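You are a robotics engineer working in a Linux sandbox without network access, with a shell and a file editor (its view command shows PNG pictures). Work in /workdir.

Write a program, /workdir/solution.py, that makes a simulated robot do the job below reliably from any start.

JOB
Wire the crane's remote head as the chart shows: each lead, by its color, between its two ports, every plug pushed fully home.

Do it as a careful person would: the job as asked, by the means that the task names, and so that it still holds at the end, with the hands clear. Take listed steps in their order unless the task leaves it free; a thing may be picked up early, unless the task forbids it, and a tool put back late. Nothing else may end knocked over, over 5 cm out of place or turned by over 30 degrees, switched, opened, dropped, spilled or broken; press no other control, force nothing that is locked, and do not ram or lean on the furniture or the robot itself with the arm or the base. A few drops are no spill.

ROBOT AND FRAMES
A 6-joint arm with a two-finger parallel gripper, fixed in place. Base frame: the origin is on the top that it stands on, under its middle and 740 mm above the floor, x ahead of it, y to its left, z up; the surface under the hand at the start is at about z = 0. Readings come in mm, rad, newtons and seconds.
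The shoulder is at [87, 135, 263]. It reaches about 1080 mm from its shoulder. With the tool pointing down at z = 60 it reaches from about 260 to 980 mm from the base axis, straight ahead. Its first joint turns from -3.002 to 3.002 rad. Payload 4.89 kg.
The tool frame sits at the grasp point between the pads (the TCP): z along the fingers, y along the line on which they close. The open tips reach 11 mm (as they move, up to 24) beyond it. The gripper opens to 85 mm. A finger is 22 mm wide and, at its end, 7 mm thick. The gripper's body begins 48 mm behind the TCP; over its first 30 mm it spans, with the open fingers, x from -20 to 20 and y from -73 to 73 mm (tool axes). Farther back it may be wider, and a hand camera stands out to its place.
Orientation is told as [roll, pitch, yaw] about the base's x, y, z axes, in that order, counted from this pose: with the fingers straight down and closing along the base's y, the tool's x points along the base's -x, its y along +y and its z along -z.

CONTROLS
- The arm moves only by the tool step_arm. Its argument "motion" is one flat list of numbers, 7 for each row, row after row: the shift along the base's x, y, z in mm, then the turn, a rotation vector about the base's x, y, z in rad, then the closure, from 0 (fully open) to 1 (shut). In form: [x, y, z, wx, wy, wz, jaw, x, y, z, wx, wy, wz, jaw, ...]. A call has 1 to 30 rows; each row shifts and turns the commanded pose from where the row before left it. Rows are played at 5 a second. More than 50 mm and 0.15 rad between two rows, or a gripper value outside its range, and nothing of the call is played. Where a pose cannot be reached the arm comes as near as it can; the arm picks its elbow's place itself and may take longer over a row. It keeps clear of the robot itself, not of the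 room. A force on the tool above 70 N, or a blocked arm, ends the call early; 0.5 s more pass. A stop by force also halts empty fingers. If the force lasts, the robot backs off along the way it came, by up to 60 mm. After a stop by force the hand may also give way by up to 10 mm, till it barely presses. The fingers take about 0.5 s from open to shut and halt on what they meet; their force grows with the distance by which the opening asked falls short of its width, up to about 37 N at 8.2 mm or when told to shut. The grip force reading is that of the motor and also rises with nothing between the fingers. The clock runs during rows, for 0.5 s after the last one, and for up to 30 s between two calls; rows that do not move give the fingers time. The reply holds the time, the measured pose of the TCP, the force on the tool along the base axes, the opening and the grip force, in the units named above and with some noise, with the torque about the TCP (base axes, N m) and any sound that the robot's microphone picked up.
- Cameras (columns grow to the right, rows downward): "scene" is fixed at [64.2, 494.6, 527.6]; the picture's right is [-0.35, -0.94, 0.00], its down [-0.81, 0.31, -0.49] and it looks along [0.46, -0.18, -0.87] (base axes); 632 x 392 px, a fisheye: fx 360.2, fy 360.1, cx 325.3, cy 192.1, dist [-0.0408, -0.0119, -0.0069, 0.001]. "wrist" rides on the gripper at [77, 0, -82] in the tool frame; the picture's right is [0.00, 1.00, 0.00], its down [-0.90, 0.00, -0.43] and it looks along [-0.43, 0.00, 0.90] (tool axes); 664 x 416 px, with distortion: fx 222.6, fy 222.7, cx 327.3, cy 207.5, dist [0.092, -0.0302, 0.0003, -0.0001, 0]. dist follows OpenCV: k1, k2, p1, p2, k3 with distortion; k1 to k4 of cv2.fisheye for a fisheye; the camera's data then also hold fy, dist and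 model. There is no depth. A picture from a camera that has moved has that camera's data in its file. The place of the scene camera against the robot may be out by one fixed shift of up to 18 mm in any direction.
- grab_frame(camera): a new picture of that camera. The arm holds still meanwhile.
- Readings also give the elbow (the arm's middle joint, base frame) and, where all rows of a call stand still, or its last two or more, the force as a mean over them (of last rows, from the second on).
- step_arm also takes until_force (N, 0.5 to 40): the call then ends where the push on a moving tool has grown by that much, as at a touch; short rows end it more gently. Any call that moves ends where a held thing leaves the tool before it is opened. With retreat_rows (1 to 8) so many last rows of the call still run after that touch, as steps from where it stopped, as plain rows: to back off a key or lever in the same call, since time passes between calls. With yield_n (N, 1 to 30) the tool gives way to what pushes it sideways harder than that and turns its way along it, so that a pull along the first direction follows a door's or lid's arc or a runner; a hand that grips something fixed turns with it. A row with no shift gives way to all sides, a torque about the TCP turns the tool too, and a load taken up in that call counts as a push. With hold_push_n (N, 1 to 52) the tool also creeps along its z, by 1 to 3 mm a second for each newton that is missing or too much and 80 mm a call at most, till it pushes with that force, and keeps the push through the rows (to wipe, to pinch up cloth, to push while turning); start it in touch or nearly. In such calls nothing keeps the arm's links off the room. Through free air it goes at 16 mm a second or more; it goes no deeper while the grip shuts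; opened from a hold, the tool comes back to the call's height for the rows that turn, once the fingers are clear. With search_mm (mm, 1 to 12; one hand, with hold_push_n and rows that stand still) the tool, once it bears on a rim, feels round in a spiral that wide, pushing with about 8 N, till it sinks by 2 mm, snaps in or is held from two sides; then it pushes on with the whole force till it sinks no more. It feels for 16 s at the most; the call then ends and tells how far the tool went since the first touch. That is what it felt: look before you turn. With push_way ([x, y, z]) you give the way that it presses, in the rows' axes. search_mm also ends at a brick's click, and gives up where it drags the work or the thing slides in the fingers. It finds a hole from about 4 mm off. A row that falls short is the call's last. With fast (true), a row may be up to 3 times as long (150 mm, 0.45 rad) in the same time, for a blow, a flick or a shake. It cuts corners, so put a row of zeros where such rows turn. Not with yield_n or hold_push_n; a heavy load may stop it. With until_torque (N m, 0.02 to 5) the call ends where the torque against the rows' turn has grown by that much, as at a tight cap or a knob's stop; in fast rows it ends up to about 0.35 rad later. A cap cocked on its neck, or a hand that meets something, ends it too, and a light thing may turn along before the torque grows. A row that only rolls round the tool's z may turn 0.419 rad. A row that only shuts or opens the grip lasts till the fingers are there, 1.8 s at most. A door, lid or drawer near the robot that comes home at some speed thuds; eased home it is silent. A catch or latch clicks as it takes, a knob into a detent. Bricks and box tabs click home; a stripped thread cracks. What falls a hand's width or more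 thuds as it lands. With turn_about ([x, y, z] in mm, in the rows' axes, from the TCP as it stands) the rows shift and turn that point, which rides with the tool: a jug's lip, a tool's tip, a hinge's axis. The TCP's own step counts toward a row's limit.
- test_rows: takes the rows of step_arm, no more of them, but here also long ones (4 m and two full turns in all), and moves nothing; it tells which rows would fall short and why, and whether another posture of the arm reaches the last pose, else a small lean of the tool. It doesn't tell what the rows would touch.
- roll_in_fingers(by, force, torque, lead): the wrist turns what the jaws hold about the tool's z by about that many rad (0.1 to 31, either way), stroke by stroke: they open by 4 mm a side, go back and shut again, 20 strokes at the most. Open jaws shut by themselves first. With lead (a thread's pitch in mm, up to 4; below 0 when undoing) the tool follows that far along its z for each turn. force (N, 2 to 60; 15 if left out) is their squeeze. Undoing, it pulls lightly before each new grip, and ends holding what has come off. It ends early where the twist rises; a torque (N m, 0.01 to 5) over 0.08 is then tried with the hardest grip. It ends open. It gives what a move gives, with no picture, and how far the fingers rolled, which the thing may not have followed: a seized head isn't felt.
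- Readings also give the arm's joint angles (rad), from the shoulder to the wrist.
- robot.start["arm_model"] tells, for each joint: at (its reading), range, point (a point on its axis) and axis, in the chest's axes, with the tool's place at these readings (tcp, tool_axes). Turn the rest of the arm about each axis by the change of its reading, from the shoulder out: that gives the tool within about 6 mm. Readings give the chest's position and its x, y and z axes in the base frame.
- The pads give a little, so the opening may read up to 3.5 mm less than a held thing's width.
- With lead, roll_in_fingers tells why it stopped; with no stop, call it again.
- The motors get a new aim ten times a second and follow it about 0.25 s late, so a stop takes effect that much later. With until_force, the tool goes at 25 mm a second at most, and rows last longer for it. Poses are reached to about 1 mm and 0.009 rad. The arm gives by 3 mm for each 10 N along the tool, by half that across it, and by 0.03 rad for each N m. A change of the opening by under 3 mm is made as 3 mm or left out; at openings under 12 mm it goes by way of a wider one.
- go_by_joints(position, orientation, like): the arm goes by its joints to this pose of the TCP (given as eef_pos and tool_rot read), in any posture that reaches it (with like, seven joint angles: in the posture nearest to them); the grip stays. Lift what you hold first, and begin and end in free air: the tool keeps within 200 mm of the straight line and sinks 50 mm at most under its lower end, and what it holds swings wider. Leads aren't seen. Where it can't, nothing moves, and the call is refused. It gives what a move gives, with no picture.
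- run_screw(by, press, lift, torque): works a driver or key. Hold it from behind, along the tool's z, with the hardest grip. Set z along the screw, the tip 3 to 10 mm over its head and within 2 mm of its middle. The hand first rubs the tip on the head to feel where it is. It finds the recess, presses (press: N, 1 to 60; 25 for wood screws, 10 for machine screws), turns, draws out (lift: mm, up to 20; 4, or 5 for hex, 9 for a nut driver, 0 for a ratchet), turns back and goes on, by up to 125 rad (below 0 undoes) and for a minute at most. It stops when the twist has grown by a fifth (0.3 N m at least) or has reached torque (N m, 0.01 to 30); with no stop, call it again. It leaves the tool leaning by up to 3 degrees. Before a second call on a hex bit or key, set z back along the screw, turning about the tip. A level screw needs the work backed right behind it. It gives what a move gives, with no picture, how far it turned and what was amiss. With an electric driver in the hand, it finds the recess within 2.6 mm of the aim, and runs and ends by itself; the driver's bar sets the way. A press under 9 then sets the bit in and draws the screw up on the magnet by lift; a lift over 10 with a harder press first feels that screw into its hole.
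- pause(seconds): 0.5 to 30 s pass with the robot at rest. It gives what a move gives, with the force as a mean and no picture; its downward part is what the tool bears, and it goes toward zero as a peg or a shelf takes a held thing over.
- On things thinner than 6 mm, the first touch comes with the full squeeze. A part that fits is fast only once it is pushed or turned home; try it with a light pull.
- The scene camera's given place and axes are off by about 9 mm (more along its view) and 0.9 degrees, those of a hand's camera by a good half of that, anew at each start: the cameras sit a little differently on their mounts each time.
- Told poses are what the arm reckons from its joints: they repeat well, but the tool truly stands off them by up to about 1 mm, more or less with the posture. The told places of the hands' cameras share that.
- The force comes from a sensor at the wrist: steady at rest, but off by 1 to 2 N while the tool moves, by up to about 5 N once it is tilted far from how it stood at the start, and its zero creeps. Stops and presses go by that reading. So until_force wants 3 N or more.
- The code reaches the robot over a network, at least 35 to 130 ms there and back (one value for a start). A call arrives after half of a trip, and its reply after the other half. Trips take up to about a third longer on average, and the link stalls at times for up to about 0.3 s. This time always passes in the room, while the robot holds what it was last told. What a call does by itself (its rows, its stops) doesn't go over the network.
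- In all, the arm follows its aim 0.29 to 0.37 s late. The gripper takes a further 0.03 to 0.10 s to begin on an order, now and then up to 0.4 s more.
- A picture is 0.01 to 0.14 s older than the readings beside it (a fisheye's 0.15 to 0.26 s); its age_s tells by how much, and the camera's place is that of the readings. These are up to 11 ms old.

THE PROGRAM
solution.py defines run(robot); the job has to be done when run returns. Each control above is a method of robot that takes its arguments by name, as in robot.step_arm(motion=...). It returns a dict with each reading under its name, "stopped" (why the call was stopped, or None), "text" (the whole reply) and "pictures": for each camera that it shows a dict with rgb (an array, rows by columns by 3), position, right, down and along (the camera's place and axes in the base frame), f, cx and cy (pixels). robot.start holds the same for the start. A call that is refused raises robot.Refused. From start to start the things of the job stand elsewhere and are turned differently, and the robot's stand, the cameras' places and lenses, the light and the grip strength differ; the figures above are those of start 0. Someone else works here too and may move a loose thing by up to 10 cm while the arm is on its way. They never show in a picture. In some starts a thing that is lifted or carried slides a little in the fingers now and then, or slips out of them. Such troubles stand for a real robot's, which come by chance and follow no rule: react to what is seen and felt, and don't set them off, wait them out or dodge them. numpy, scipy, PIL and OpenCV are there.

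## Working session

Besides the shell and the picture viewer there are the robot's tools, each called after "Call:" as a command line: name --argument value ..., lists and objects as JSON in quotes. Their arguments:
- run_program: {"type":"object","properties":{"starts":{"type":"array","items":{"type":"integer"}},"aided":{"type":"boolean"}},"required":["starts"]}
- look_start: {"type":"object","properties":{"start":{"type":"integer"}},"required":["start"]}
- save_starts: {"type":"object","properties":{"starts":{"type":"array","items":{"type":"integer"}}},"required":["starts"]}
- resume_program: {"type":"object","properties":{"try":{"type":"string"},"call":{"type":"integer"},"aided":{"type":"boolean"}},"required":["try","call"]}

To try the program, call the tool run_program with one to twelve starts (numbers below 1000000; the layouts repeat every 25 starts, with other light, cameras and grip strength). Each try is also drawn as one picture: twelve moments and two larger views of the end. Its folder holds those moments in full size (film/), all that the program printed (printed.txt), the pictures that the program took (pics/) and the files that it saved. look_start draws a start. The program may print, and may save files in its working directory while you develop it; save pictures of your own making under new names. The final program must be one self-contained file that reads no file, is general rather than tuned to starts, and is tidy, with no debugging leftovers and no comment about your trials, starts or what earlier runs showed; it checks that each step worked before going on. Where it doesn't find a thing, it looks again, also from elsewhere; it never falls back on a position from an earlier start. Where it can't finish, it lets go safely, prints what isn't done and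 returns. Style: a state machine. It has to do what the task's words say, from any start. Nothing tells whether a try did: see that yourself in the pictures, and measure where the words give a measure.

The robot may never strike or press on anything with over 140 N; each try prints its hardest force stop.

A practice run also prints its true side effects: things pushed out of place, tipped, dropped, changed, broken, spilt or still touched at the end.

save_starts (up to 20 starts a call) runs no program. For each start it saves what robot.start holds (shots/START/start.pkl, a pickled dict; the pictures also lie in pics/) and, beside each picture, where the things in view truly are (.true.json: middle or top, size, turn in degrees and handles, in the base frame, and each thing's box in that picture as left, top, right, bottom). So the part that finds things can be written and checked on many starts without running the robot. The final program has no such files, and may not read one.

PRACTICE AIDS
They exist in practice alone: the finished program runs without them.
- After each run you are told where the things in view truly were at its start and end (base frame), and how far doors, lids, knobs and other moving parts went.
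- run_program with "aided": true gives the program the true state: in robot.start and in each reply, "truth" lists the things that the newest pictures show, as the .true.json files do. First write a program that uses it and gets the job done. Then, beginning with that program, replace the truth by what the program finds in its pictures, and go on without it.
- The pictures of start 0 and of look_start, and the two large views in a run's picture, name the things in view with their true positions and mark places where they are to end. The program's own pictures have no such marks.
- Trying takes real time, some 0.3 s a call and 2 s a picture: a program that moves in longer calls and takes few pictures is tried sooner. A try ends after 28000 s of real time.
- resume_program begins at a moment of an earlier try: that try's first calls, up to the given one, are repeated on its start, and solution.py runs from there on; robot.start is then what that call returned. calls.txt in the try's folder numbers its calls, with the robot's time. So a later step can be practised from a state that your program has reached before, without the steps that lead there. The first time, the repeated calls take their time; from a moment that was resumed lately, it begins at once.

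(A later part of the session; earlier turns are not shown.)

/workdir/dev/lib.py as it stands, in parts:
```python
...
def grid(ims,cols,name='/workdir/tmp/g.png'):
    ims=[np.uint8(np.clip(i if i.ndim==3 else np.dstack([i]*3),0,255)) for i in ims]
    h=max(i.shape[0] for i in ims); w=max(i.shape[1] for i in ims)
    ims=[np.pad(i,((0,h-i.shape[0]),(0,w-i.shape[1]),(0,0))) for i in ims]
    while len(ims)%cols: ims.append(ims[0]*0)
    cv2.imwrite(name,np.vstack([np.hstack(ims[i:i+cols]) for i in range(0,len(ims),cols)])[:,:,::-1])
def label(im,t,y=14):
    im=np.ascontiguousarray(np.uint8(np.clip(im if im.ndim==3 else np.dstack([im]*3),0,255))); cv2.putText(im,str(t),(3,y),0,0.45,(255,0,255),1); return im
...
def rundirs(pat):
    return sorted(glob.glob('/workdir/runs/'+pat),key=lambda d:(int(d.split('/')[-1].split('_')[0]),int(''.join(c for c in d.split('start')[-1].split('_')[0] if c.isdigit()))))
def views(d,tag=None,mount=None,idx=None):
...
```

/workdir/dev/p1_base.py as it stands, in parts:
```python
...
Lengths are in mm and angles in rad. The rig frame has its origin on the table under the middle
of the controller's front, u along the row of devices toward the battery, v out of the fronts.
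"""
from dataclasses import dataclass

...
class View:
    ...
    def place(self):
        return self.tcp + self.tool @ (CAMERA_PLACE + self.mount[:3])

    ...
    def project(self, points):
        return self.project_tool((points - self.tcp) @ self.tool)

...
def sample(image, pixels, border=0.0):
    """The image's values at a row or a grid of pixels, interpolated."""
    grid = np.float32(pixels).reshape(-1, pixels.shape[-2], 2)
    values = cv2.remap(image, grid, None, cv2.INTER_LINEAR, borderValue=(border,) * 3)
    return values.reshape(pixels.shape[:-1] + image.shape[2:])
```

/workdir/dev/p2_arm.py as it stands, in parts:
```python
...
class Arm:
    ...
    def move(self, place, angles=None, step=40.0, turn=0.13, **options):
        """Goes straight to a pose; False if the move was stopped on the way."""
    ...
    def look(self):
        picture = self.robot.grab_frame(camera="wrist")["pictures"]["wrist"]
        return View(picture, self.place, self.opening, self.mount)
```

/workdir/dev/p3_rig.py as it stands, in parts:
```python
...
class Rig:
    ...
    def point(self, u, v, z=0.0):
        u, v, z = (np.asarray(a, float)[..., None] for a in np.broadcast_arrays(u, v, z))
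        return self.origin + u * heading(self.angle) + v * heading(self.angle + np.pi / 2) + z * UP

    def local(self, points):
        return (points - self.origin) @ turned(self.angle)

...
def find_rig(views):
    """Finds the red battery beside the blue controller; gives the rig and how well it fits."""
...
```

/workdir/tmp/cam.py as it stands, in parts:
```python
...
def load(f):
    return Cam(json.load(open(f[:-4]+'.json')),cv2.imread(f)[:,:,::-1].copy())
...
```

View /workdir/tmp/g.png

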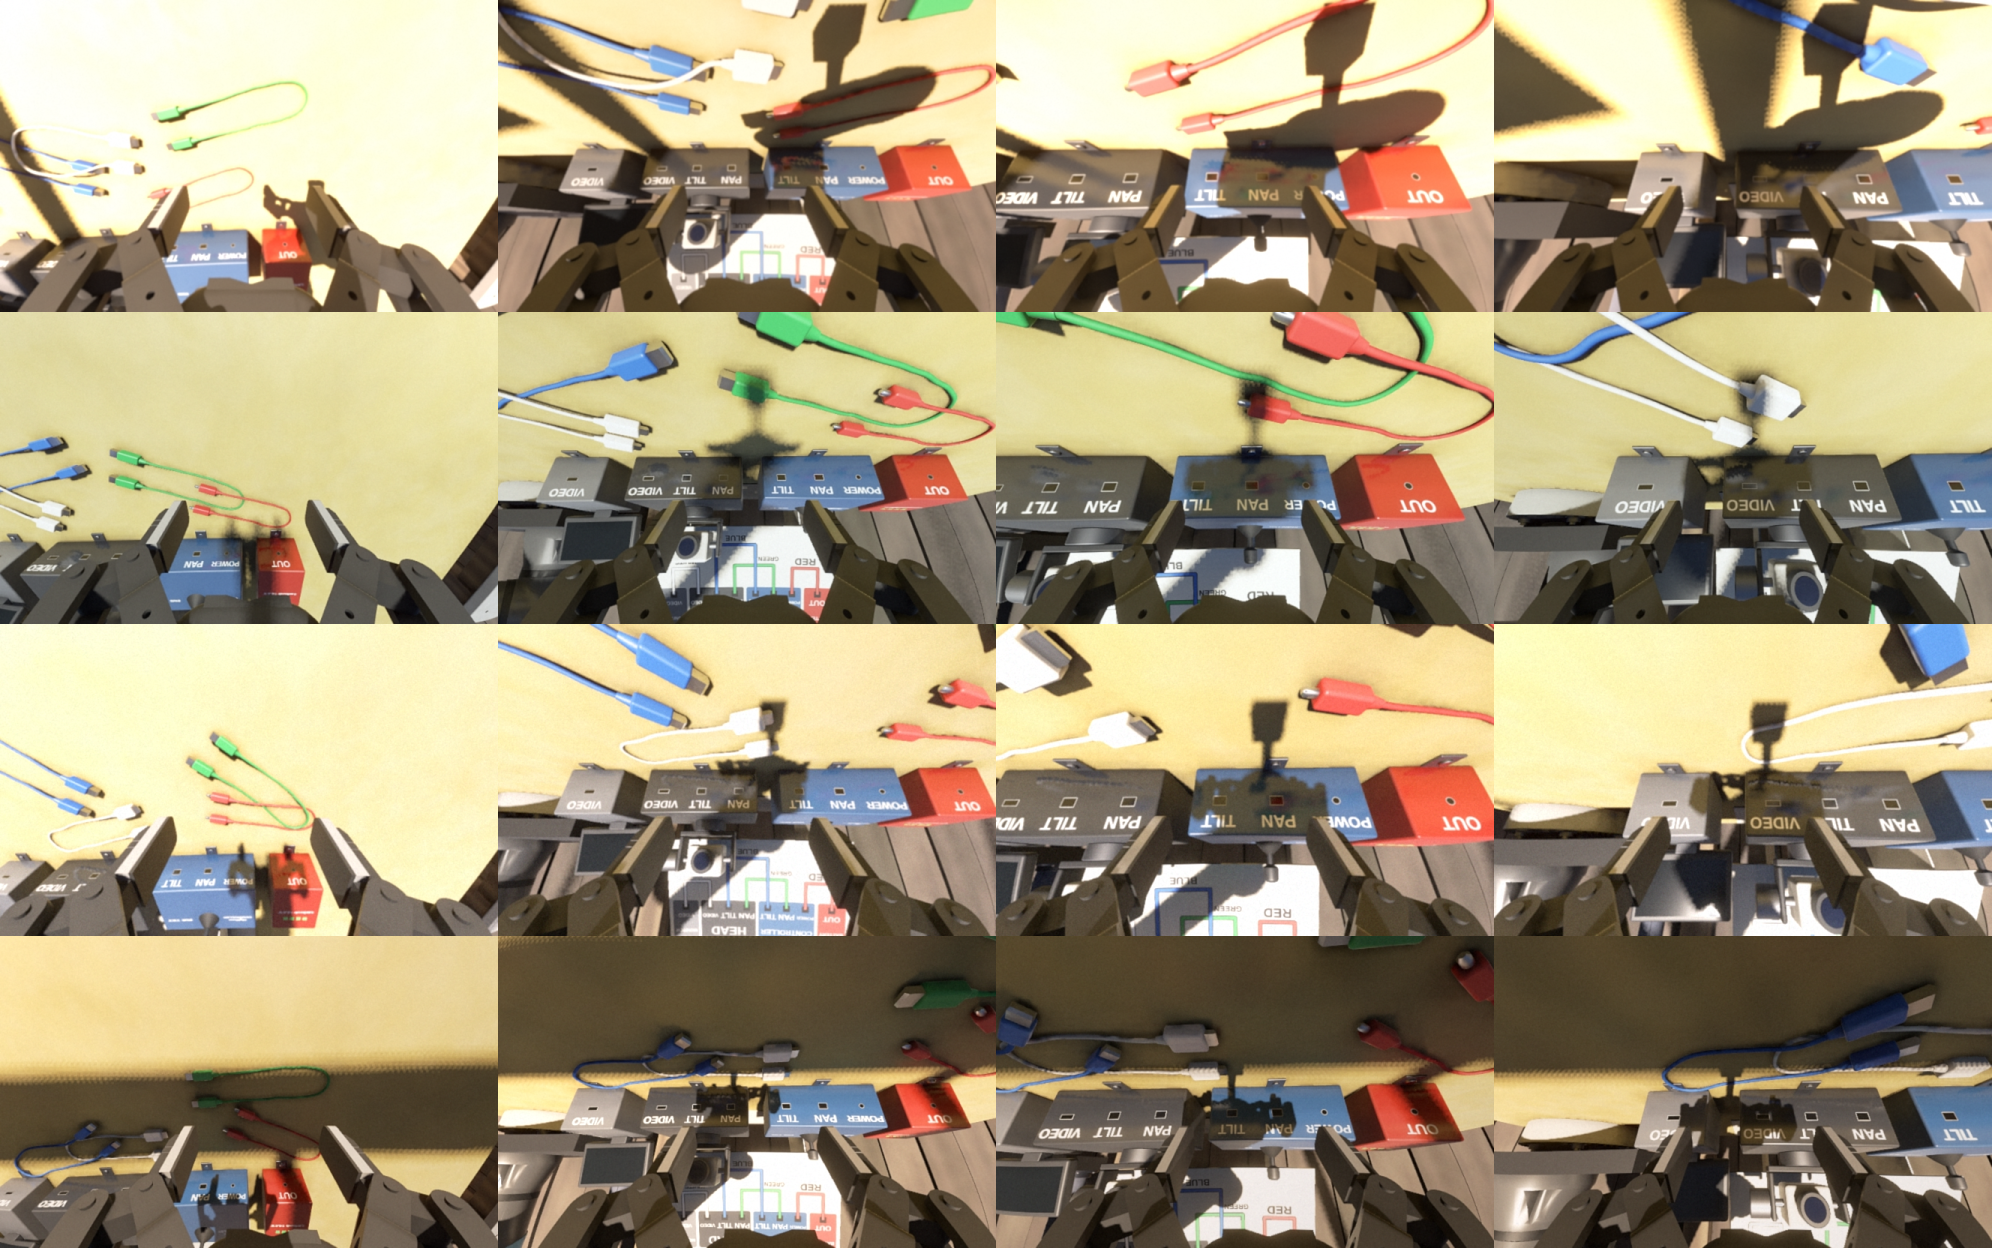

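```bash
cd /workdir; cat > tmp/a5.py <<'E'
from dev.lib import *
ims=[]
for d in ('011_start2','011_start7','011_start3'):
    V=views('runs/'+d)
    o,a,s=pickle.load(open('runs/'+d+'/rig.pkl','rb')); rig=Rig(o,a)
    u,z=np.meshgrid(np.arange(230,-450,-1/2.8),np.arange(90,-10,-1/2.8))
    for i in (11,15,18): ims.append(sample(V[i].rgb,V[i].project(rig.point(u,0,z))))
grid(ims[:6],1)
E
python tmp/a5.py
```

```text
(no output)
```

View /workdir/tmp/g.png

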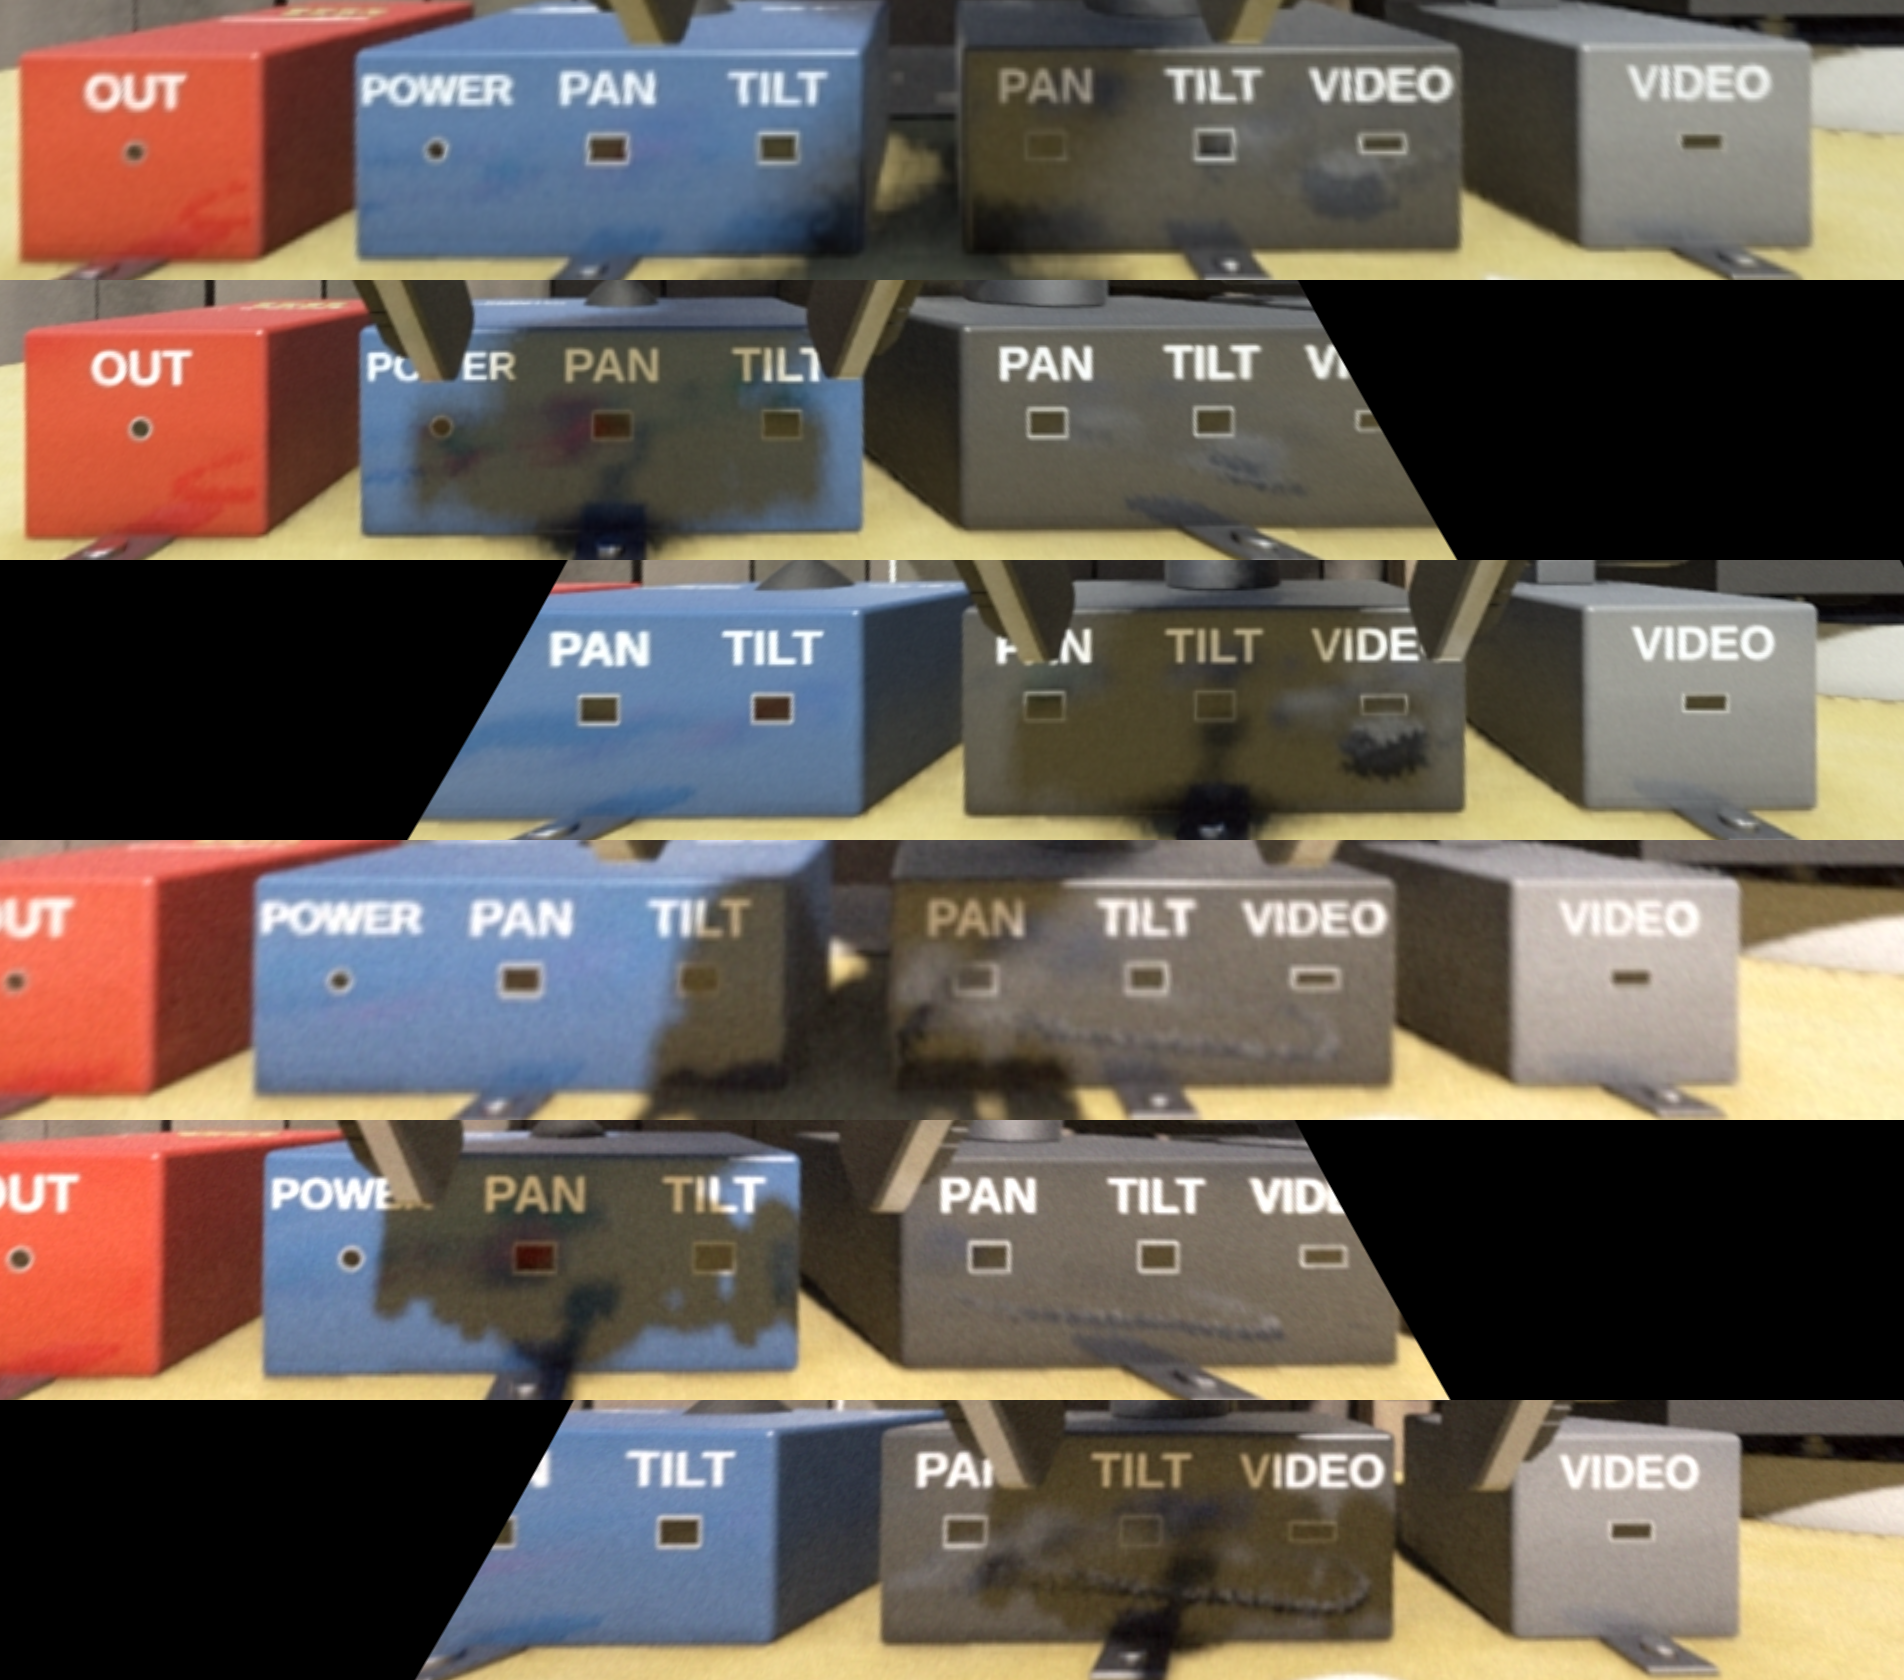

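```bash
cd /workdir; cat > dev/p4_ports.py <<'E'


# ---------------------------------------------------------------- ports

PORT_HEIGHT = 40.0
FACE_CELL = 0.5
LETTERING = {"OUT": (35.5, 12.6), "POWER": (54.0, 10.8), "PAN": (34.5, 12.6), "TILT": (34.5, 12.6),
             "VIDEO": (51.0, 12.6)}
RIMS = {"red": (7.5, 7.5), "green": (13.5, 10.0), "blue": (13.5, 10.0), "white": (16.0, 6.5)}


@dataclass(frozen=True)
class Port:
    device: str
    label: str
    colour: str
    u: float

    def __str__(self):
        return f"{self.device} {self.label}"


PORTS = [Port("battery", "OUT", "red", 165), Port("controller", "POWER", "red", 60),
         Port("controller", "PAN", "green", 0), Port("controller", "TILT", "blue", -60),
         Port("head", "PAN", "green", -155), Port("head", "TILT", "blue", -215),
         Port("head", "VIDEO", "white", -275), Port("monitor", "VIDEO", "white", -390)]


def face_grid(margin=0.0):
    """Offsets (u, z) from a port's middle that cover it and its label, as seen from the front."""
    return np.meshgrid(np.arange(29 + margin, -29.1 - margin, -FACE_CELL),
                       np.arange(31 + margin, -10.1 - margin, -FACE_CELL))


def fine_detail(image):
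    return cv2.GaussianBlur(image, (0, 0), 0.8) - cv2.GaussianBlur(image, (0, 0), 6)


@cache
def port_pattern(port):
    """What a port looks like: a bright rim round a dark hole, under its white label."""
    u, z = face_grid()
    word = np.zeros((200, 700), np.uint8)
    cv2.putText(word, port.label, (30, 150), cv2.FONT_HERSHEY_SIMPLEX, 4, 255, 17, cv2.LINE_AA)
    left, top, width, height = cv2.boundingRect(word)
    size = LETTERING[port.label]
    pixels = np.stack([left + width * (0.5 - u / size[0]), top + height * (0.5 - (z - 22) / size[1])], -1)
    half = np.array(RIMS[port.colour]) / 2
    edge = np.hypot(u, z) - half[0] if port.colour == "red" else np.maximum(abs(u) - half[0], abs(z) - half[1])
    hole = 1.2 * np.exp(-(edge / 0.7) ** 2) - 0.6 * (edge < -0.5)
    return fine_detail(np.float32(sample(word, pixels) / 255 + hole))


def sight_ports(view, rig, margin):
    """Where the ports show in a view, within margin of where the rig has them: [(port, pixel)]."""
    brightness, clear = np.log(np.float32(view.rgb[..., 1]) + 12), view.clear()
    sightings = []
    for port in PORTS:
        sight = rig.local(view.place) - [port.u, 0, PORT_HEIGHT]
        u, z = face_grid()
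        cover = sample(clear, view.project(rig.point(port.u + u[::8, ::8], 0, PORT_HEIGHT + z[::8, ::8])))
        if cover.mean() < 0.97 or sight[1] / np.dot(sight, sight) < 0.0017:
            continue
        u, z = face_grid(margin)
        patch = sample(brightness, view.project(rig.point(port.u + u, 0, PORT_HEIGHT + z)), 4.0)
        scores = cv2.matchTemplate(fine_detail(patch), port_pattern(port), cv2.TM_CCOEFF_NORMED)
        row, column = np.unravel_index(scores[1:-1, 1:-1].argmax(), np.array(scores.shape) - 2)
        near = scores[row:row + 3, column:column + 3]
        if near[1, 1] == near.max() and near[1, 1] > 0.4:
            peak = [at + 1 + (line[0] - line[2]) / (2 * (line[0] - 2 * line[1] + line[2]) - 1e-9)
                    for at, line in ((column, near[1]), (row, near[:, 1]))]
            du, dz = margin - FACE_CELL * np.array(peak)
            sightings.append((port, view.project(rig.point(port.u + du, 0, PORT_HEIGHT + dz)), near[1, 1]))
    return sightings


def fit_rig(views, rig, mount, margin):
    """Fits the rig's pose and the camera's mount (changed in place) to the ports in the views.

    Gives the rig and the ports whose sightings agree with it, one entry for each sighting.
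    """
    sightings = [(view, sight_ports(view, rig, margin)) for view in views]
    sightings = [(view, seen) for view, seen in sightings if seen]
    if not sightings:
        return rig, []
    spread = np.array([4.0, 4.0, 4.0, 0.008, 0.008, 0.008])

    def misses(values):
        mount[:] = values[4:]
        trial = Rig(values[:3], values[3])
        return np.concatenate([view.project(trial.point([s[0].u for s in seen], 0, PORT_HEIGHT))
                               - [s[1] for s in seen] for view, seen in sightings])

    def residuals(values):
        return np.r_[misses(values).ravel(), 0.3 * values[4:] / spread, 0.3 * values[2] / 3]

    values = np.r_[rig.origin, rig.angle, mount]
    for scale in (margin / 2, margin / 8, 0.4):
        values = least_squares(residuals, values, loss="cauchy", f_scale=max(scale, 0.4),
                               x_scale=np.r_[4, 4, 4, 0.01, spread]).x
    ports = [s[0] for _, seen in sightings for s in seen]
    fit_rig.dbg=(sightings,misses(values))
    return Rig(values[:3], values[3]), [p for p, miss in zip(ports, misses(values)) if np.hypot(*miss) < 1.2]
E
sed -i 's/^from dataclasses import dataclass/from dataclasses import dataclass\nfrom functools import cache/' dev/p1_base.py
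cat > tmp/a6.py <<'E'
from dev.lib import *
import time
out={}
for d in rundirs('01[012]_*'):
    m=np.zeros(6); V=views(d,mount=m)
    if len(V)<10: continue
    o,a,s=pickle.load(open(d+'/rig.pkl','rb')); rig=Rig(o,a); t0=time.time()
    rig,p=fit_rig(V[10:13],rig,m,55); n0=len(p)
    rig,p=fit_rig(V[10:13],rig,m,15); n1=len(p)
    rig,p=fit_rig(V[4:],rig,m,8)
    rig,p=fit_rig(V[4:],rig,m,4)
    S,e=fit_rig.dbg
    print(d[-12:],n0,n1,len(p),len(e),np.round(rig.origin,1),round(np.degrees(rig.angle),2),np.round(m[:3],1),np.round(m[3:]*1000,1),'med',np.round(np.median(np.abs(e),0),2),'sc',np.round(np.median([s[2] for v,se in S for s in se]),2),round(time.time()-t0,1))
    out[d]=(rig.origin,rig.angle,m)
pickle.dump(out,open('tmp/cal.pkl','wb'))
E
python tmp/a6.py
```

```text
s/010_start1 9 10 53 53 [ 1.301e+02 -6.905e+02 -2.000e-01] -90.0 [ 1.2 -1.8 -5. ] [ 2.1  4.3 -4.5] med [0.15 0.11] sc 0.68 1.1
s/011_start2 9 9 55 56 [640.1 230.3  -0.7] 0.04 [ 3.7  0.  -3.5] [-5.1 -6.5  6.8] med [0.22 0.1 ] sc 0.78 1.2
s/011_start3 9 11 60 60 [ 5.802e+02 -3.252e+02 -4.000e-01] -45.0 [ 0.1 -1.1  2.8] [-7.9  5.5  1.6] med [0.18 0.12] sc 0.77 1.0
s/011_start4 9 9 32 32 [636.5 220.3  -0.7] 0.02 [-1.3  0.  -1.6] [  1.2   7.6 -10.7] med [0.15 0.11] sc 0.76 0.7
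s/011_start6 9 10 59 59 [ 5.795e+02 -3.250e+02 -1.000e-01] -45.01 [ 6.7 -3.7  2.1] [5.9 0.3 0.3] med [0.18 0.12] sc 0.8 1.0
s/011_start7 8 13 58 58 [ 230.4 -690.2   -0.8] -90.0 [-3.   1.2 11.1] [-11.4  -1.   -8.5] med [0.15 0.13] sc 0.73 1.0
s/011_start8 9 12 62 62 [ 2.299e+02 -6.898e+02 -3.000e-01] -90.02 [ 1.  -2.7 -2.2] [1.8 0.2 5.1] med [0.24 0.14] sc 0.78 1.2
s/011_start9 9 10 59 60 [ 229.4 -689.4   -0.9] -89.93 [-2.7  0.9 -0.2] [ 1.   1.9 13.1] med [0.26 0.15] sc 0.78 1.3
/011_start10 9 12 64 64 [ 2.299e+02 -6.899e+02 -5.000e-01] -89.97 [-2.5 -2.4 -3.1] [ 2.3 -4.2  4.5] med [0.23 0.15] sc 0.74 1.2
/011_start11 9 11 60 60 [ 2.296e+02 -6.902e+02 -4.000e-01] -89.96 [-2.2  0.6 -0. ] [ 2.4 -4.8 -2. ] med [0.2 0.1] sc 0.7 1.2
/011_start12 9 11 54 54 [ 130.2 -689.6   -0.8] -89.95 [-0.4  1.9 -1.6] [-1.   0.2 -6.6] med [0.25 0.14] sc 0.72 1.2
/012_start13 9 11 62 62 [ 230.7 -689.6   -1.4] -90.0 [1.  1.9 3.6] [-5.3 -6.7 -4.8] med [0.14 0.11] sc 0.68 1.1
/012_start14 9 12 57 57 [ 230.3 -689.7   -1.1] -89.98 [ 0.7  1.8 -0.9] [-6.5  3.5  2.4] med [0.18 0.11] sc 0.79 1.0
/012_start15 7 11 52 52 [ 2.296e+02 -6.977e+02  4.000e-01] -90.0 [ 0.8 -0.5 -0.7] [ 2.7 -3.3  3.5] med [0.16 0.1 ] sc 0.72 0.9
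/012_start16 9 12 42 42 [ 1.858e+02 -6.945e+02 -6.000e-01] -89.93 [-3.3  1.1  7.4] [-2.2  7.6 -5.4] med [0.31 0.17] sc 0.74 1.0
/012_start17 9 10 57 57 [ 229.9 -689.6   -1.5] -89.9 [-2.8  1.3 -8.4] [ 3.9  2.  -2.2] med [0.25 0.18] sc 0.75 1.1
/012_start18 9 11 53 53 [ 5.801e+02 -3.254e+02 -5.000e-01] -45.02 [-1.  -2.6 -0.5] [ 3.1 -1.6  4.4] med [0.18 0.16] sc 0.72 1.1
/012_start19 7 12 62 62 [ 229.1 -690.    -1. ] -90.01 [ 2.4  3.  -9.6] [ 1.  -4.5 -7. ] med [0.17 0.1 ] sc 0.7 1.3
/012_start21 9 9 53 53 [ 6.401e+02  2.309e+02 -5.000e-01] 0.04 [ 4.7  2.6 -8.5] [4.4 2.6 3.5] med [0.17 0.13] sc 0.73 0.9
/012_start22 9 12 56 56 [ 230.  -689.7   -0.7] -89.95 [-4.8  3.3  0.9] [-5.  -0.8  0.3] med [0.16 0.12] sc 0.78 1.1
/012_start23 3 2 3 3 [ 2.319e+02 -5.724e+02  4.000e-01] -93.0 [0.1 0.1 1.1] [-14.3  -1.   -4.7] med [0.01 0.08] sc 0.67 0.8
/012_start24 9 9 53 53 [ 579.5 -325.1   -0.9] -45.02 [-3.1  1.  -4. ] [ 2.  -5.   1.6] med [0.18 0.14] sc 0.72 1.0
```

```bash
cd /workdir; cat > tmp/a7.py <<'E'
from dev.lib import *
C=pickle.load(open('tmp/cal.pkl','rb'))
acc={p:[] for p in PORTS}; err={p:[] for p in PORTS}
u,z=np.meshgrid(np.arange(30,-30.01,-.125),np.arange(32,-12.01,-.125))
for d,(o,a,m) in C.items():
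    if d.endswith('23'): continue
    rig=Rig(o,a)
    for v in views(d,'close',mount=m):
        g=np.log(np.float32(v.rgb[...,1])+12)
        for p,px,s in sight_ports(v,rig,4):
            if abs(rig.local(v.place)[0]-p.u)>130: continue
            q=sample(g,v.project(rig.point(p.u+u,0,40+z))); acc[p].append((q-q.mean())/q.std())
            J=np.array([v.project(rig.point(p.u+1,0,40))-v.project(rig.point(p.u,0,40)),v.project(rig.point(p.u,0,41))-v.project(rig.point(p.u,0,40))]).T
            err[p].append(np.linalg.solve(J,px-v.project(rig.point(p.u,0,40))))
ims=[]
for p in PORTS:
    A=np.mean(acc[p],0); im=np.dstack([np.clip(80+A*60,0,255)]*3); 
    im[::40,:,0]=200; im[256,:,1]=200; im[:,240,1]=200; im[:,::40,0]=200
    ims.append(im); print(p,len(acc[p]),np.round(np.mean(err[p],0),2),np.round(np.std(err[p],0),2))
    R=A[256-70:256+71,240-90:240+91]; c=cv2.matchTemplate(np.float32(A[256-86:256+87,240-106:240+107]),np.float32(R[::-1,::-1]),cv2.TM_CCOEFF_NORMED); r,cc=np.unravel_index(c.argmax(),c.shape); print('   rim centre du,dz',-(cc-16)/16,-(r-16)/16)
    L=A[:170]; on=L>(L.max()+np.median(L))/2; ys,xs=np.nonzero(on); print('   label u',30-xs.min()/8,30-xs.max()/8,'z',32-ys.min()/8,32-ys.max()/8)
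grid(ims,4)
E
python tmp/a7.py
```

```text
battery OUT 23 [-0.33 -0.08] [0.16 0.19]
   rim centre du,dz 0.0 0.625
   label u 16.875 -17.375 z 27.75 15.875
controller POWER 20 [ 0.01 -0.26] [0.13 0.19]
   rim centre du,dz -0.0625 0.5
   label u 25.75 -25.75 z 26.875 16.875
controller PAN 33 [ 0.18 -0.05] [0.14 0.15]
   rim centre du,dz -0.125 0.5625
   label u 16.25 -16.25 z 27.875 16.125
controller TILT 37 [-0.23  0.05] [0.14 0.14]
   rim centre du,dz -0.0625 0.5
   label u 17.125 -17.25 z 27.875 16.0
head PAN 23 [ 0.11 -0.13] [0.13 0.13]
   rim centre du,dz -0.0625 0.5
   label u 16.375 -16.25 z 27.75 15.875
head TILT 36 [-0.32 -0.  ] [0.1  0.15]
   rim centre du,dz -0.1875 0.5625
   label u 17.25 -17.25 z 27.75 15.875
head VIDEO 40 [ 0.28 -0.05] [0.15 0.15]
   rim centre du,dz -0.125 0.5
   label u 25.375 -25.25 z 27.75 16.0
monitor VIDEO 22 [ 0.36 -0.02] [0.14 0.16]
   rim centre du,dz -0.125 0.5
   label u 25.5 -25.0 z 27.75 16.125
```

View /workdir/tmp/g.png

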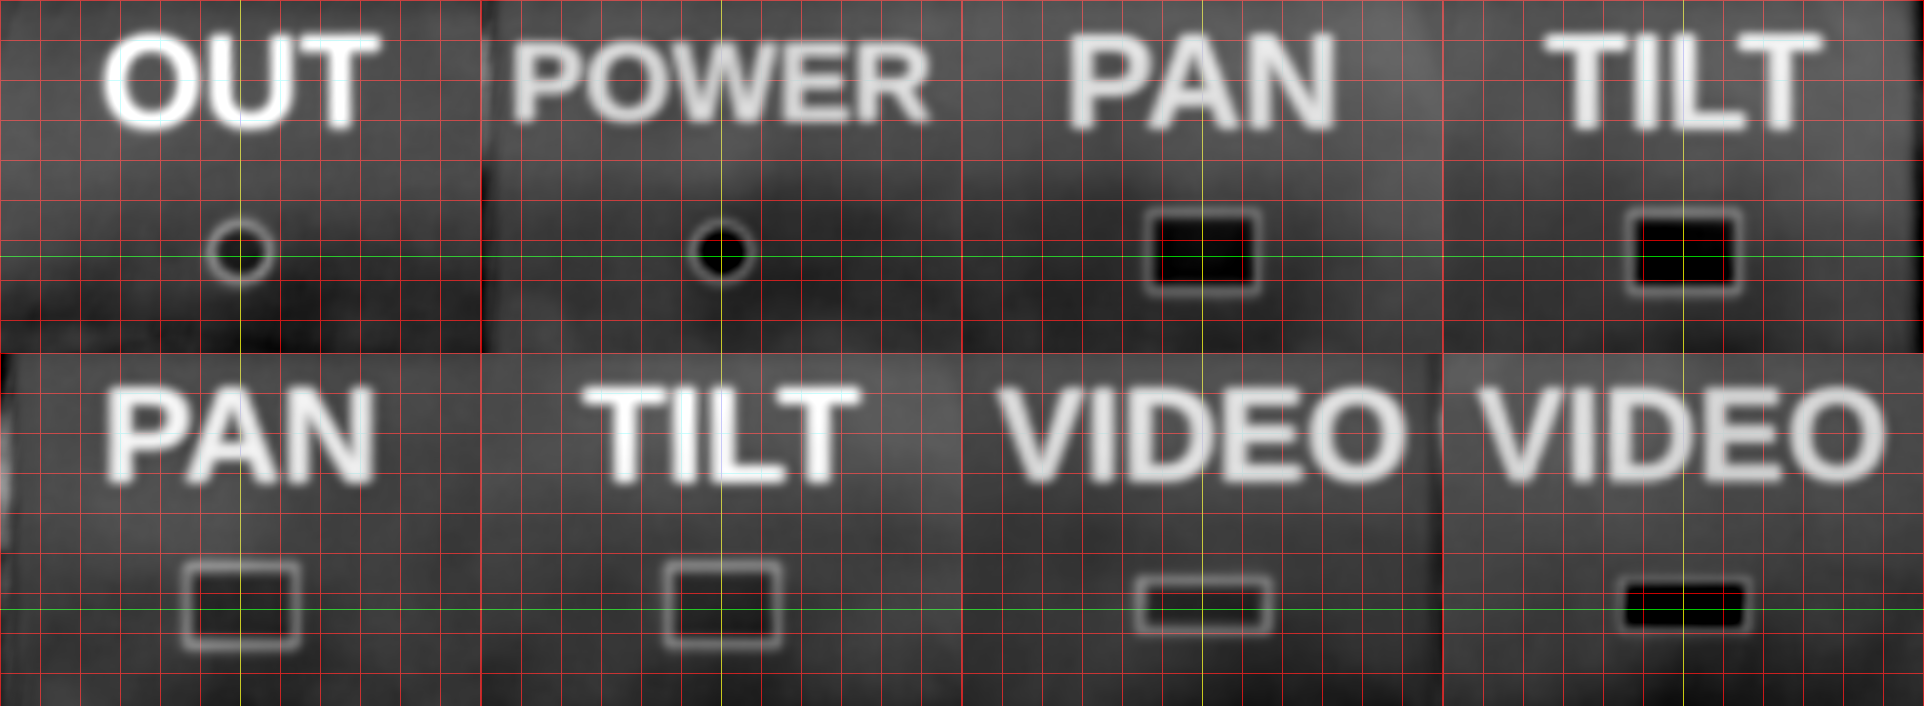

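```bash
cd /workdir; python - <<'E'
import re
s=open('dev/p4_ports.py').read()
s=s.replace('''LETTERING = {"OUT": (35.5, 12.6), "POWER": (54.0, 10.8), "PAN": (34.5, 12.6), "TILT": (34.5, 12.6),
             "VIDEO": (51.0, 12.6)}''','''LABEL_RISE = 21.3
LABELS = {"OUT": (34.8, 12.2, -0.25), "POWER": (52.4, 10.4, 0.1), "PAN": (33.4, 12.2, 0.25),
          "TILT": (34.8, 12.2, -0.2), "VIDEO": (51.0, 12.2, 0.4)}  # width, height, offset along u''')
s=s.replace('''    size = LETTERING[port.label]
    pixels = np.stack([left + width * (0.5 - u / size[0]), top + height * (0.5 - (z - 22) / size[1])], -1)
''','''    wide, high, offset = LABELS[port.label]
    pixels = np.stack([left + width * (0.5 - (u - offset) / wide),
                       top + height * (0.5 - (z - LABEL_RISE) / high)], -1)
''')
open('dev/p4_ports.py','w').write(s)
E
python tmp/a6.py | cut -c1-150; python - <<'E'
from dev.lib import *
V=views('runs/011_start2','plugB')
for t in V[0].truth: print(t)
E
tail -20 runs/007_start0/printed.txt | cut -c1-400
```

```text
s/010_start1 9 10 53 53 [ 1.302e+02 -6.905e+02  1.000e-01] -90.0 [ 1.3 -1.6 -4.9] [ 2.   4.  -4.6] med [0.09 0.07] sc 0.7 1.1
s/011_start2 9 11 55 55 [ 6.400e+02  2.303e+02 -2.000e-01] 0.02 [ 3.5  0.2 -3.5] [-4.5 -7.   6.8] med [0.16 0.08] sc 0.82 1.2
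s/011_start3 9 11 59 59 [ 5.803e+02 -3.253e+02  1.000e-01] -45.02 [-0.  -0.9  2.6] [-7.1  5.3  1.6] med [0.06 0.1 ] sc 0.81 1.1
s/011_start4 9 9 32 32 [636.2 220.9  -1. ] 0.02 [-0.6 -0.1 -1.4] [  1.8   7.4 -10.4] med [0.12 0.08] sc 0.81 0.9
s/011_start6 9 9 58 58 [ 5.797e+02 -3.250e+02  3.000e-01] -45.0 [ 6.7 -3.5  2. ] [6.5 0.5 0.1] med [0.09 0.11] sc 0.83 1.2
s/011_start7 7 13 57 57 [ 2.305e+02 -6.900e+02 -4.000e-01] -90.0 [-3.1  1.2 11.1] [-10.9  -1.5  -8.6] med [0.11 0.08] sc 0.77 1.1
s/011_start8 9 12 62 62 [ 2.300e+02 -6.899e+02  2.000e-01] -90.02 [ 0.9 -2.5 -2.4] [2.6 0.3 5. ] med [0.1  0.08] sc 0.81 1.2
s/011_start9 9 10 60 60 [ 229.4 -689.1   -0.7] -89.92 [-2.6  0.9  0.1] [ 0.9  1.5 12.9] med [0.14 0.14] sc 0.79 1.2
/011_start10 9 12 64 64 [ 2.299e+02 -6.897e+02 -2.000e-01] -89.98 [-2.4 -2.6 -2.9] [ 2.  -4.1  4.3] med [0.12 0.12] sc 0.78 1.2
/011_start11 9 11 60 60 [ 2.297e+02 -6.902e+02  1.000e-01] -89.99 [-2.2  0.7 -0.1] [ 2.9 -5.  -2. ] med [0.12 0.09] sc 0.73 1.2
/011_start12 9 11 54 54 [ 1.302e+02 -6.896e+02 -3.000e-01] -89.97 [-0.4  2.  -1.5] [-1.   0.3 -6.6] med [0.16 0.11] sc 0.74 1.1
/012_start13 9 11 61 61 [ 230.8 -689.7   -0.8] -90.0 [0.7 2.1 3.3] [-4.5 -6.9 -4.7] med [0.12 0.07] sc 0.69 1.2
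/012_start14 9 12 56 56 [ 2.304e+02 -6.896e+02 -6.000e-01] -89.98 [ 0.7  1.9 -0.8] [-6.4  3.2  2.5] med [0.13 0.09] sc 0.82 1.1
/012_start15 9 11 52 52 [ 2.297e+02 -6.977e+02  6.000e-01] -90.01 [ 0.8 -0.3 -0.6] [ 3.2 -3.6  3.4] med [0.1 0.1] sc 0.75 1.1
/012_start16 7 12 42 42 [ 1.876e+02 -6.944e+02 -3.000e-01] -89.92 [-1.8  0.9  6.5] [-3.   8.2 -5.5] med [0.11 0.16] sc 0.77 0.9
/012_start17 9 10 57 57 [ 229.9 -689.4   -0.8] -89.93 [-2.9  1.3 -8.7] [ 4.6  2.  -2. ] med [0.14 0.15] sc 0.77 1.3
/012_start18 9 11 52 52 [ 580.1 -325.3    0. ] -45.01 [-1.  -2.6 -0.5] [ 3.2 -1.8  4.5] med [0.09 0.11] sc 0.75 1.0
/012_start19 8 12 62 62 [ 2.294e+02 -6.899e+02 -4.000e-01] -89.98 [ 2.4  3.3 -9.8] [ 1.4 -5.2 -7. ] med [0.13 0.1 ] sc 0.75 1.1
/012_start21 9 9 53 53 [ 6.399e+02  2.309e+02 -2.000e-01] 0.05 [ 4.7  2.5 -8.3] [4.6 2.7 3.4] med [0.12 0.13] sc 0.76 0.9
/012_start22 9 12 54 54 [ 2.300e+02 -6.894e+02 -4.000e-01] -89.94 [-4.8  3.1  1.2] [-5.3 -0.8  0.3] med [0.09 0.09] sc 0.8 1.0
/012_start23 3 2 3 3 [ 231.9 -572.1    0.6] -93.01 [0.2 0.1 1.4] [-14.4  -1.2  -4.9] med [0.01 0.08] sc 0.69 0.6
/012_start24 9 9 53 53 [ 5.797e+02 -3.251e+02 -4.000e-01] -45.03 [-3.2  1.2 -4.2] [ 2.9 -5.1  1.4] med [0.12 0.11] sc 0.75 1.0
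{'name': 'red lead', 'centre': [760.0, 303.0, 4.0], 'corners': [[673.0, 304.0, 7.0], [819.0, 265.0, 2.0], [828.0, 301.0, 2.0], [690.0, 353.0, 7.0]], 'top_z': 8.0}
{'name': 'red plug', 'centre': [663.0, 363.0, 7.0], 'size': [13.0, 13.0, 42.0], 'yaw': 72.0, 'tilt': 89, 'foot_top_z': [0.0, 14.0]}
{'name': 'red plug', 'centre': [645.0, 313.0, 7.0], 'size': [13.0, 13.0, 42.0], 'yaw': 71.0, 'tilt': 90, 'foot_top_z': [0.0, 13.0]}
{'name': 'green lead', 'centre': [649.0, 358.0, 3.0], 'corners': [[548.0, 369.0, 7.0], [719.0, 312.0, 2.0], [733.0, 342.0, 2.0], [567.0, 418.0, 7.0]], 'top_z': 7.0}
{'name': 'green plug', 'centre': [538.0, 429.0, 7.0], 'size': [15.0, 14.0, 45.0], 'yaw': 69.0, 'tilt': 90, 'foot_top_z': [0.0, 14.0]}
{'name': 'green plug', 'centre': [520.0, 380.0, 7.0], 'size': [15.0, 14.0, 45.0], 'yaw': 69.0, 'tilt': 90, 'foot_top_z': [0.0, 14.0]}
{'name': 'blue lead', 'centre': [312.0, 393.0, 4.0], 'corners': [[231.0, 386.0, 7.0], [239.0, 351.0, 6.0], [415.0, 393.0, 7.0], [397.0, 444.0, 7.0]], 'top_z': 7.0}
{'name': 'blue plug', 'centre': [427.0, 451.0, 7.0], 'size': [15.0, 14.0, 45.0], 'yaw': -77.0, 'tilt': 90, 'foot_top_z': [0.0, 14.0]}
{'name': 'blue plug', 'centre': [445.0, 402.0, 7.0], 'size': [15.0, 14.0, 45.0], 'yaw': -73.0, 'tilt': 90, 'foot_top_z': [0.0, 14.0]}
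{'name': 'white lead', 'centre': [270.0, 358.0, 4.0], 'corners': [[203.0, 378.0, 2.0], [327.0, 296.0, 7.0], [356.0, 333.0, 7.0], [225.0, 409.0, 2.0]], 'top_z': 8.0}
{'name': 'white plug', 'centre': [382.0, 320.0, 7.0], 'size': [21.0, 13.0, 41.0], 'yaw': -117.0, 'tilt': 89, 'foot_top_z': [0.0, 14.0]}
{'name': 'white plug', 'centre': [352.0, 281.0, 7.0], 'size': [21.0, 13.0, 41.0], 'yaw': -120.0, 'tilt': 90, 'foot_top_z': [0.0, 13.0]}
grip 1.00 t 9.4 [442.0, 294.9, 25.9] [0.002, -0.002, 0.016] F [0.1, 0.2, -0.2] M [-0.02, 0.02, 0.03] w 21.1 36.5 None ['mean force: [0.01, 0.31, -0.09]']
    white [447.0, 347.0, 7.0] -89.0 90 [0.0, 13.0]
    white [449.0, 295.0, 7.0] -90.0 90 [0.0, 13.0]
go [442.0, 294.9, 58.5] t 10.8 [441.6, 294.9, 57.9] [0.002, -0.002, 0.016] F [-0.2, 0.0, -0.3] M [0.02, -0.01, 0.02] w 21.1 37.0 None []
go [366.0, 275.0, 58.9] t 14.2 [366.9, 274.0, 60.2] [0.002, 0.006, -1.573] F [0.1, -0.1, 0.3] M [0.03, 0.02, 0.02] w 21.1 36.9 None []
    white [447.0, 348.0, 7.0] -116.0 90 [0.0, 13.0]
    white [367.0, 267.0, 41.0] 180.0 90 [34.0, 47.0]
go [366.0, 262.0, 58.9] t 15.3 [365.6, 262.5, 58.6] [-0.002, 0.0, -1.571] F [-0.2, 1.0, -1.0] M [-0.16, 0.01, 0.04] w 20.9 36.7 None []
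go [366.0, 235.0, 58.9] t 17.1 [365.8, 258.0, 59.1] [-0.004, -0.002, -1.571] F [-0.1, 0.4, 0.3] M [-0.04, 0.02, 0.01] w 20.9 37.2 stopped in row 5: the force on the tool changed by as much as was asked; the commanded pose now lies on the row's line, as far along as the tool got ["stopped in row 5: the force on the tool changed by as much as was asked; the commanded pose now lies on the row's line,
    white [447.0, 347.0, 7.0] -120.0 90 [0.0, 13.0]
    white [365.0, 251.0, 40.0] 180.0 90 [33.0, 46.0]
search t 26.3 [364.6, 247.9, 60.6] [0.009, 0.052, -1.557] F [0.7, -3.5, 1.1] M [-0.07, 0.07, 0.02] w 20.9 37.1 stopped in row 5: it sank and bears again, or is held from two sides; the commanded pose is now the measured one ['mean force: [-0.26, 8.22, 1.12]', 'the tool went since the first touch: [-1.0, -7.9, 1.5]', 'heard: snap', 'stopped in row 5: it sank and bears again, or is held from two sid
    white [447.0, 347.0, 7.0] -121.0 90 [0.0, 13.0]
    white [365.0, 242.0, 41.0] -179.0 87 [33.0, 49.0]
grip 0.53 t 28.3 [364.6, 247.9, 60.5] [0.009, 0.051, -1.555] F [-0.8, -0.2, -0.3] M [0.04, -0.08, 0.02] w 40.1 0.0 None ['mean force: [-0.57, -0.15, -0.41]']
    white [447.0, 347.0, 7.0] -121.0 90 [0.0, 13.0]
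    white [365.0, 242.0, 41.0] -179.0 88 [33.0, 48.0]
go [364.6, 257.9, 140.5] t 29.9 [364.3, 258.4, 141.1] [0.011, 0.051, -1.555] F [-0.7, -0.9, 0.1] M [0.13, -0.09, 0.0] w 40.1 0.1 None []
    white [447.0, 347.0, 7.0] -121.0 90 [0.0, 13.0]
    white [365.0, 242.0, 41.0] -179.0 88 [33.0, 48.0]
```

```bash
cd /workdir; cat > dev/xb.py <<'E'
from dev.lib import *
D=np.radians
def setup(r,a):
    V=[]
    a.move([*a.place[:2],520]); r.tag='look'
    for p,yaw,t in (((520,0,520),70,0),((520,0,520),0,10),((520,0,520),-80,25),((450,-30,520),-120,25)):
        a.move(p,(D(yaw),D(t))); V.append(a.look())
    rig,s=find_rig(V); V=[]
    for u,z in ((-160,500),(20,330)):
        a.move(rig.point(u,220,z),(rig.inward,D(20))); V.append(a.look())
    rig2,s2=find_rig(V); print('coarse',np.round(rig.origin),round(np.degrees(rig.angle)),round(s,2),np.round(rig2.origin),round(np.degrees(rig2.angle)),round(s2,2)); rig=rig2
    r.tag='mid'; V=[]
    for u in (80,-110,-300):
        a.move(rig.point(u,160,135),(rig.inward,D(42))); V.append(a.look())
    rig,p=fit_rig(V,rig,a.mount,40); rig,p=fit_rig(V,rig,a.mount,12); n=len(p)
    r.tag='cal'
    for u,v,z,yaw,lean in ((-330,110,105,-40,35),(-230,95,105,90,0),(-200,110,105,40,35),(-40,110,105,-40,35),(20,95,105,-90,0),(90,110,105,35,35)):
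        a.move(rig.point(u,v,z),(rig.inward+D(yaw),D(lean))); V.append(a.look())
    rig,p=fit_rig(V,rig,a.mount,10); rig,p=fit_rig(V,rig,a.mount,4)
    print('rig',n,len(p),[len(s) for v,s in fit_rig.dbg[0]],np.round(rig.origin,1).tolist(),round(np.degrees(rig.angle),2),np.round(a.mount*[1,1,1,1e3,1e3,1e3],1).tolist(),'calls',r.calls)
    pickle.dump((rig.origin,rig.angle,a.mount),open('cal.pkl','wb')); r.mount=a.mount
    return rig
def load(d,r,a):
    o,an,m=pickle.load(open('/workdir/runs/'+d+'/cal.pkl','rb')); a.mount[:]=m; r.mount=a.mount; pickle.dump((o,an,m),open('cal.pkl','wb')); return Rig(o,an)
E
cat > solution.py <<'E'
import sys; sys.path.insert(0,"/workdir")
from dev.xb import *
def run(robot):
    r=Rec(robot); a=Arm(r); rig=setup(r,a)
    a.move(rig.point(-110,180,230),(rig.inward,0)); a.look(); print(r.calls)
E
```

```text
(no output)
```

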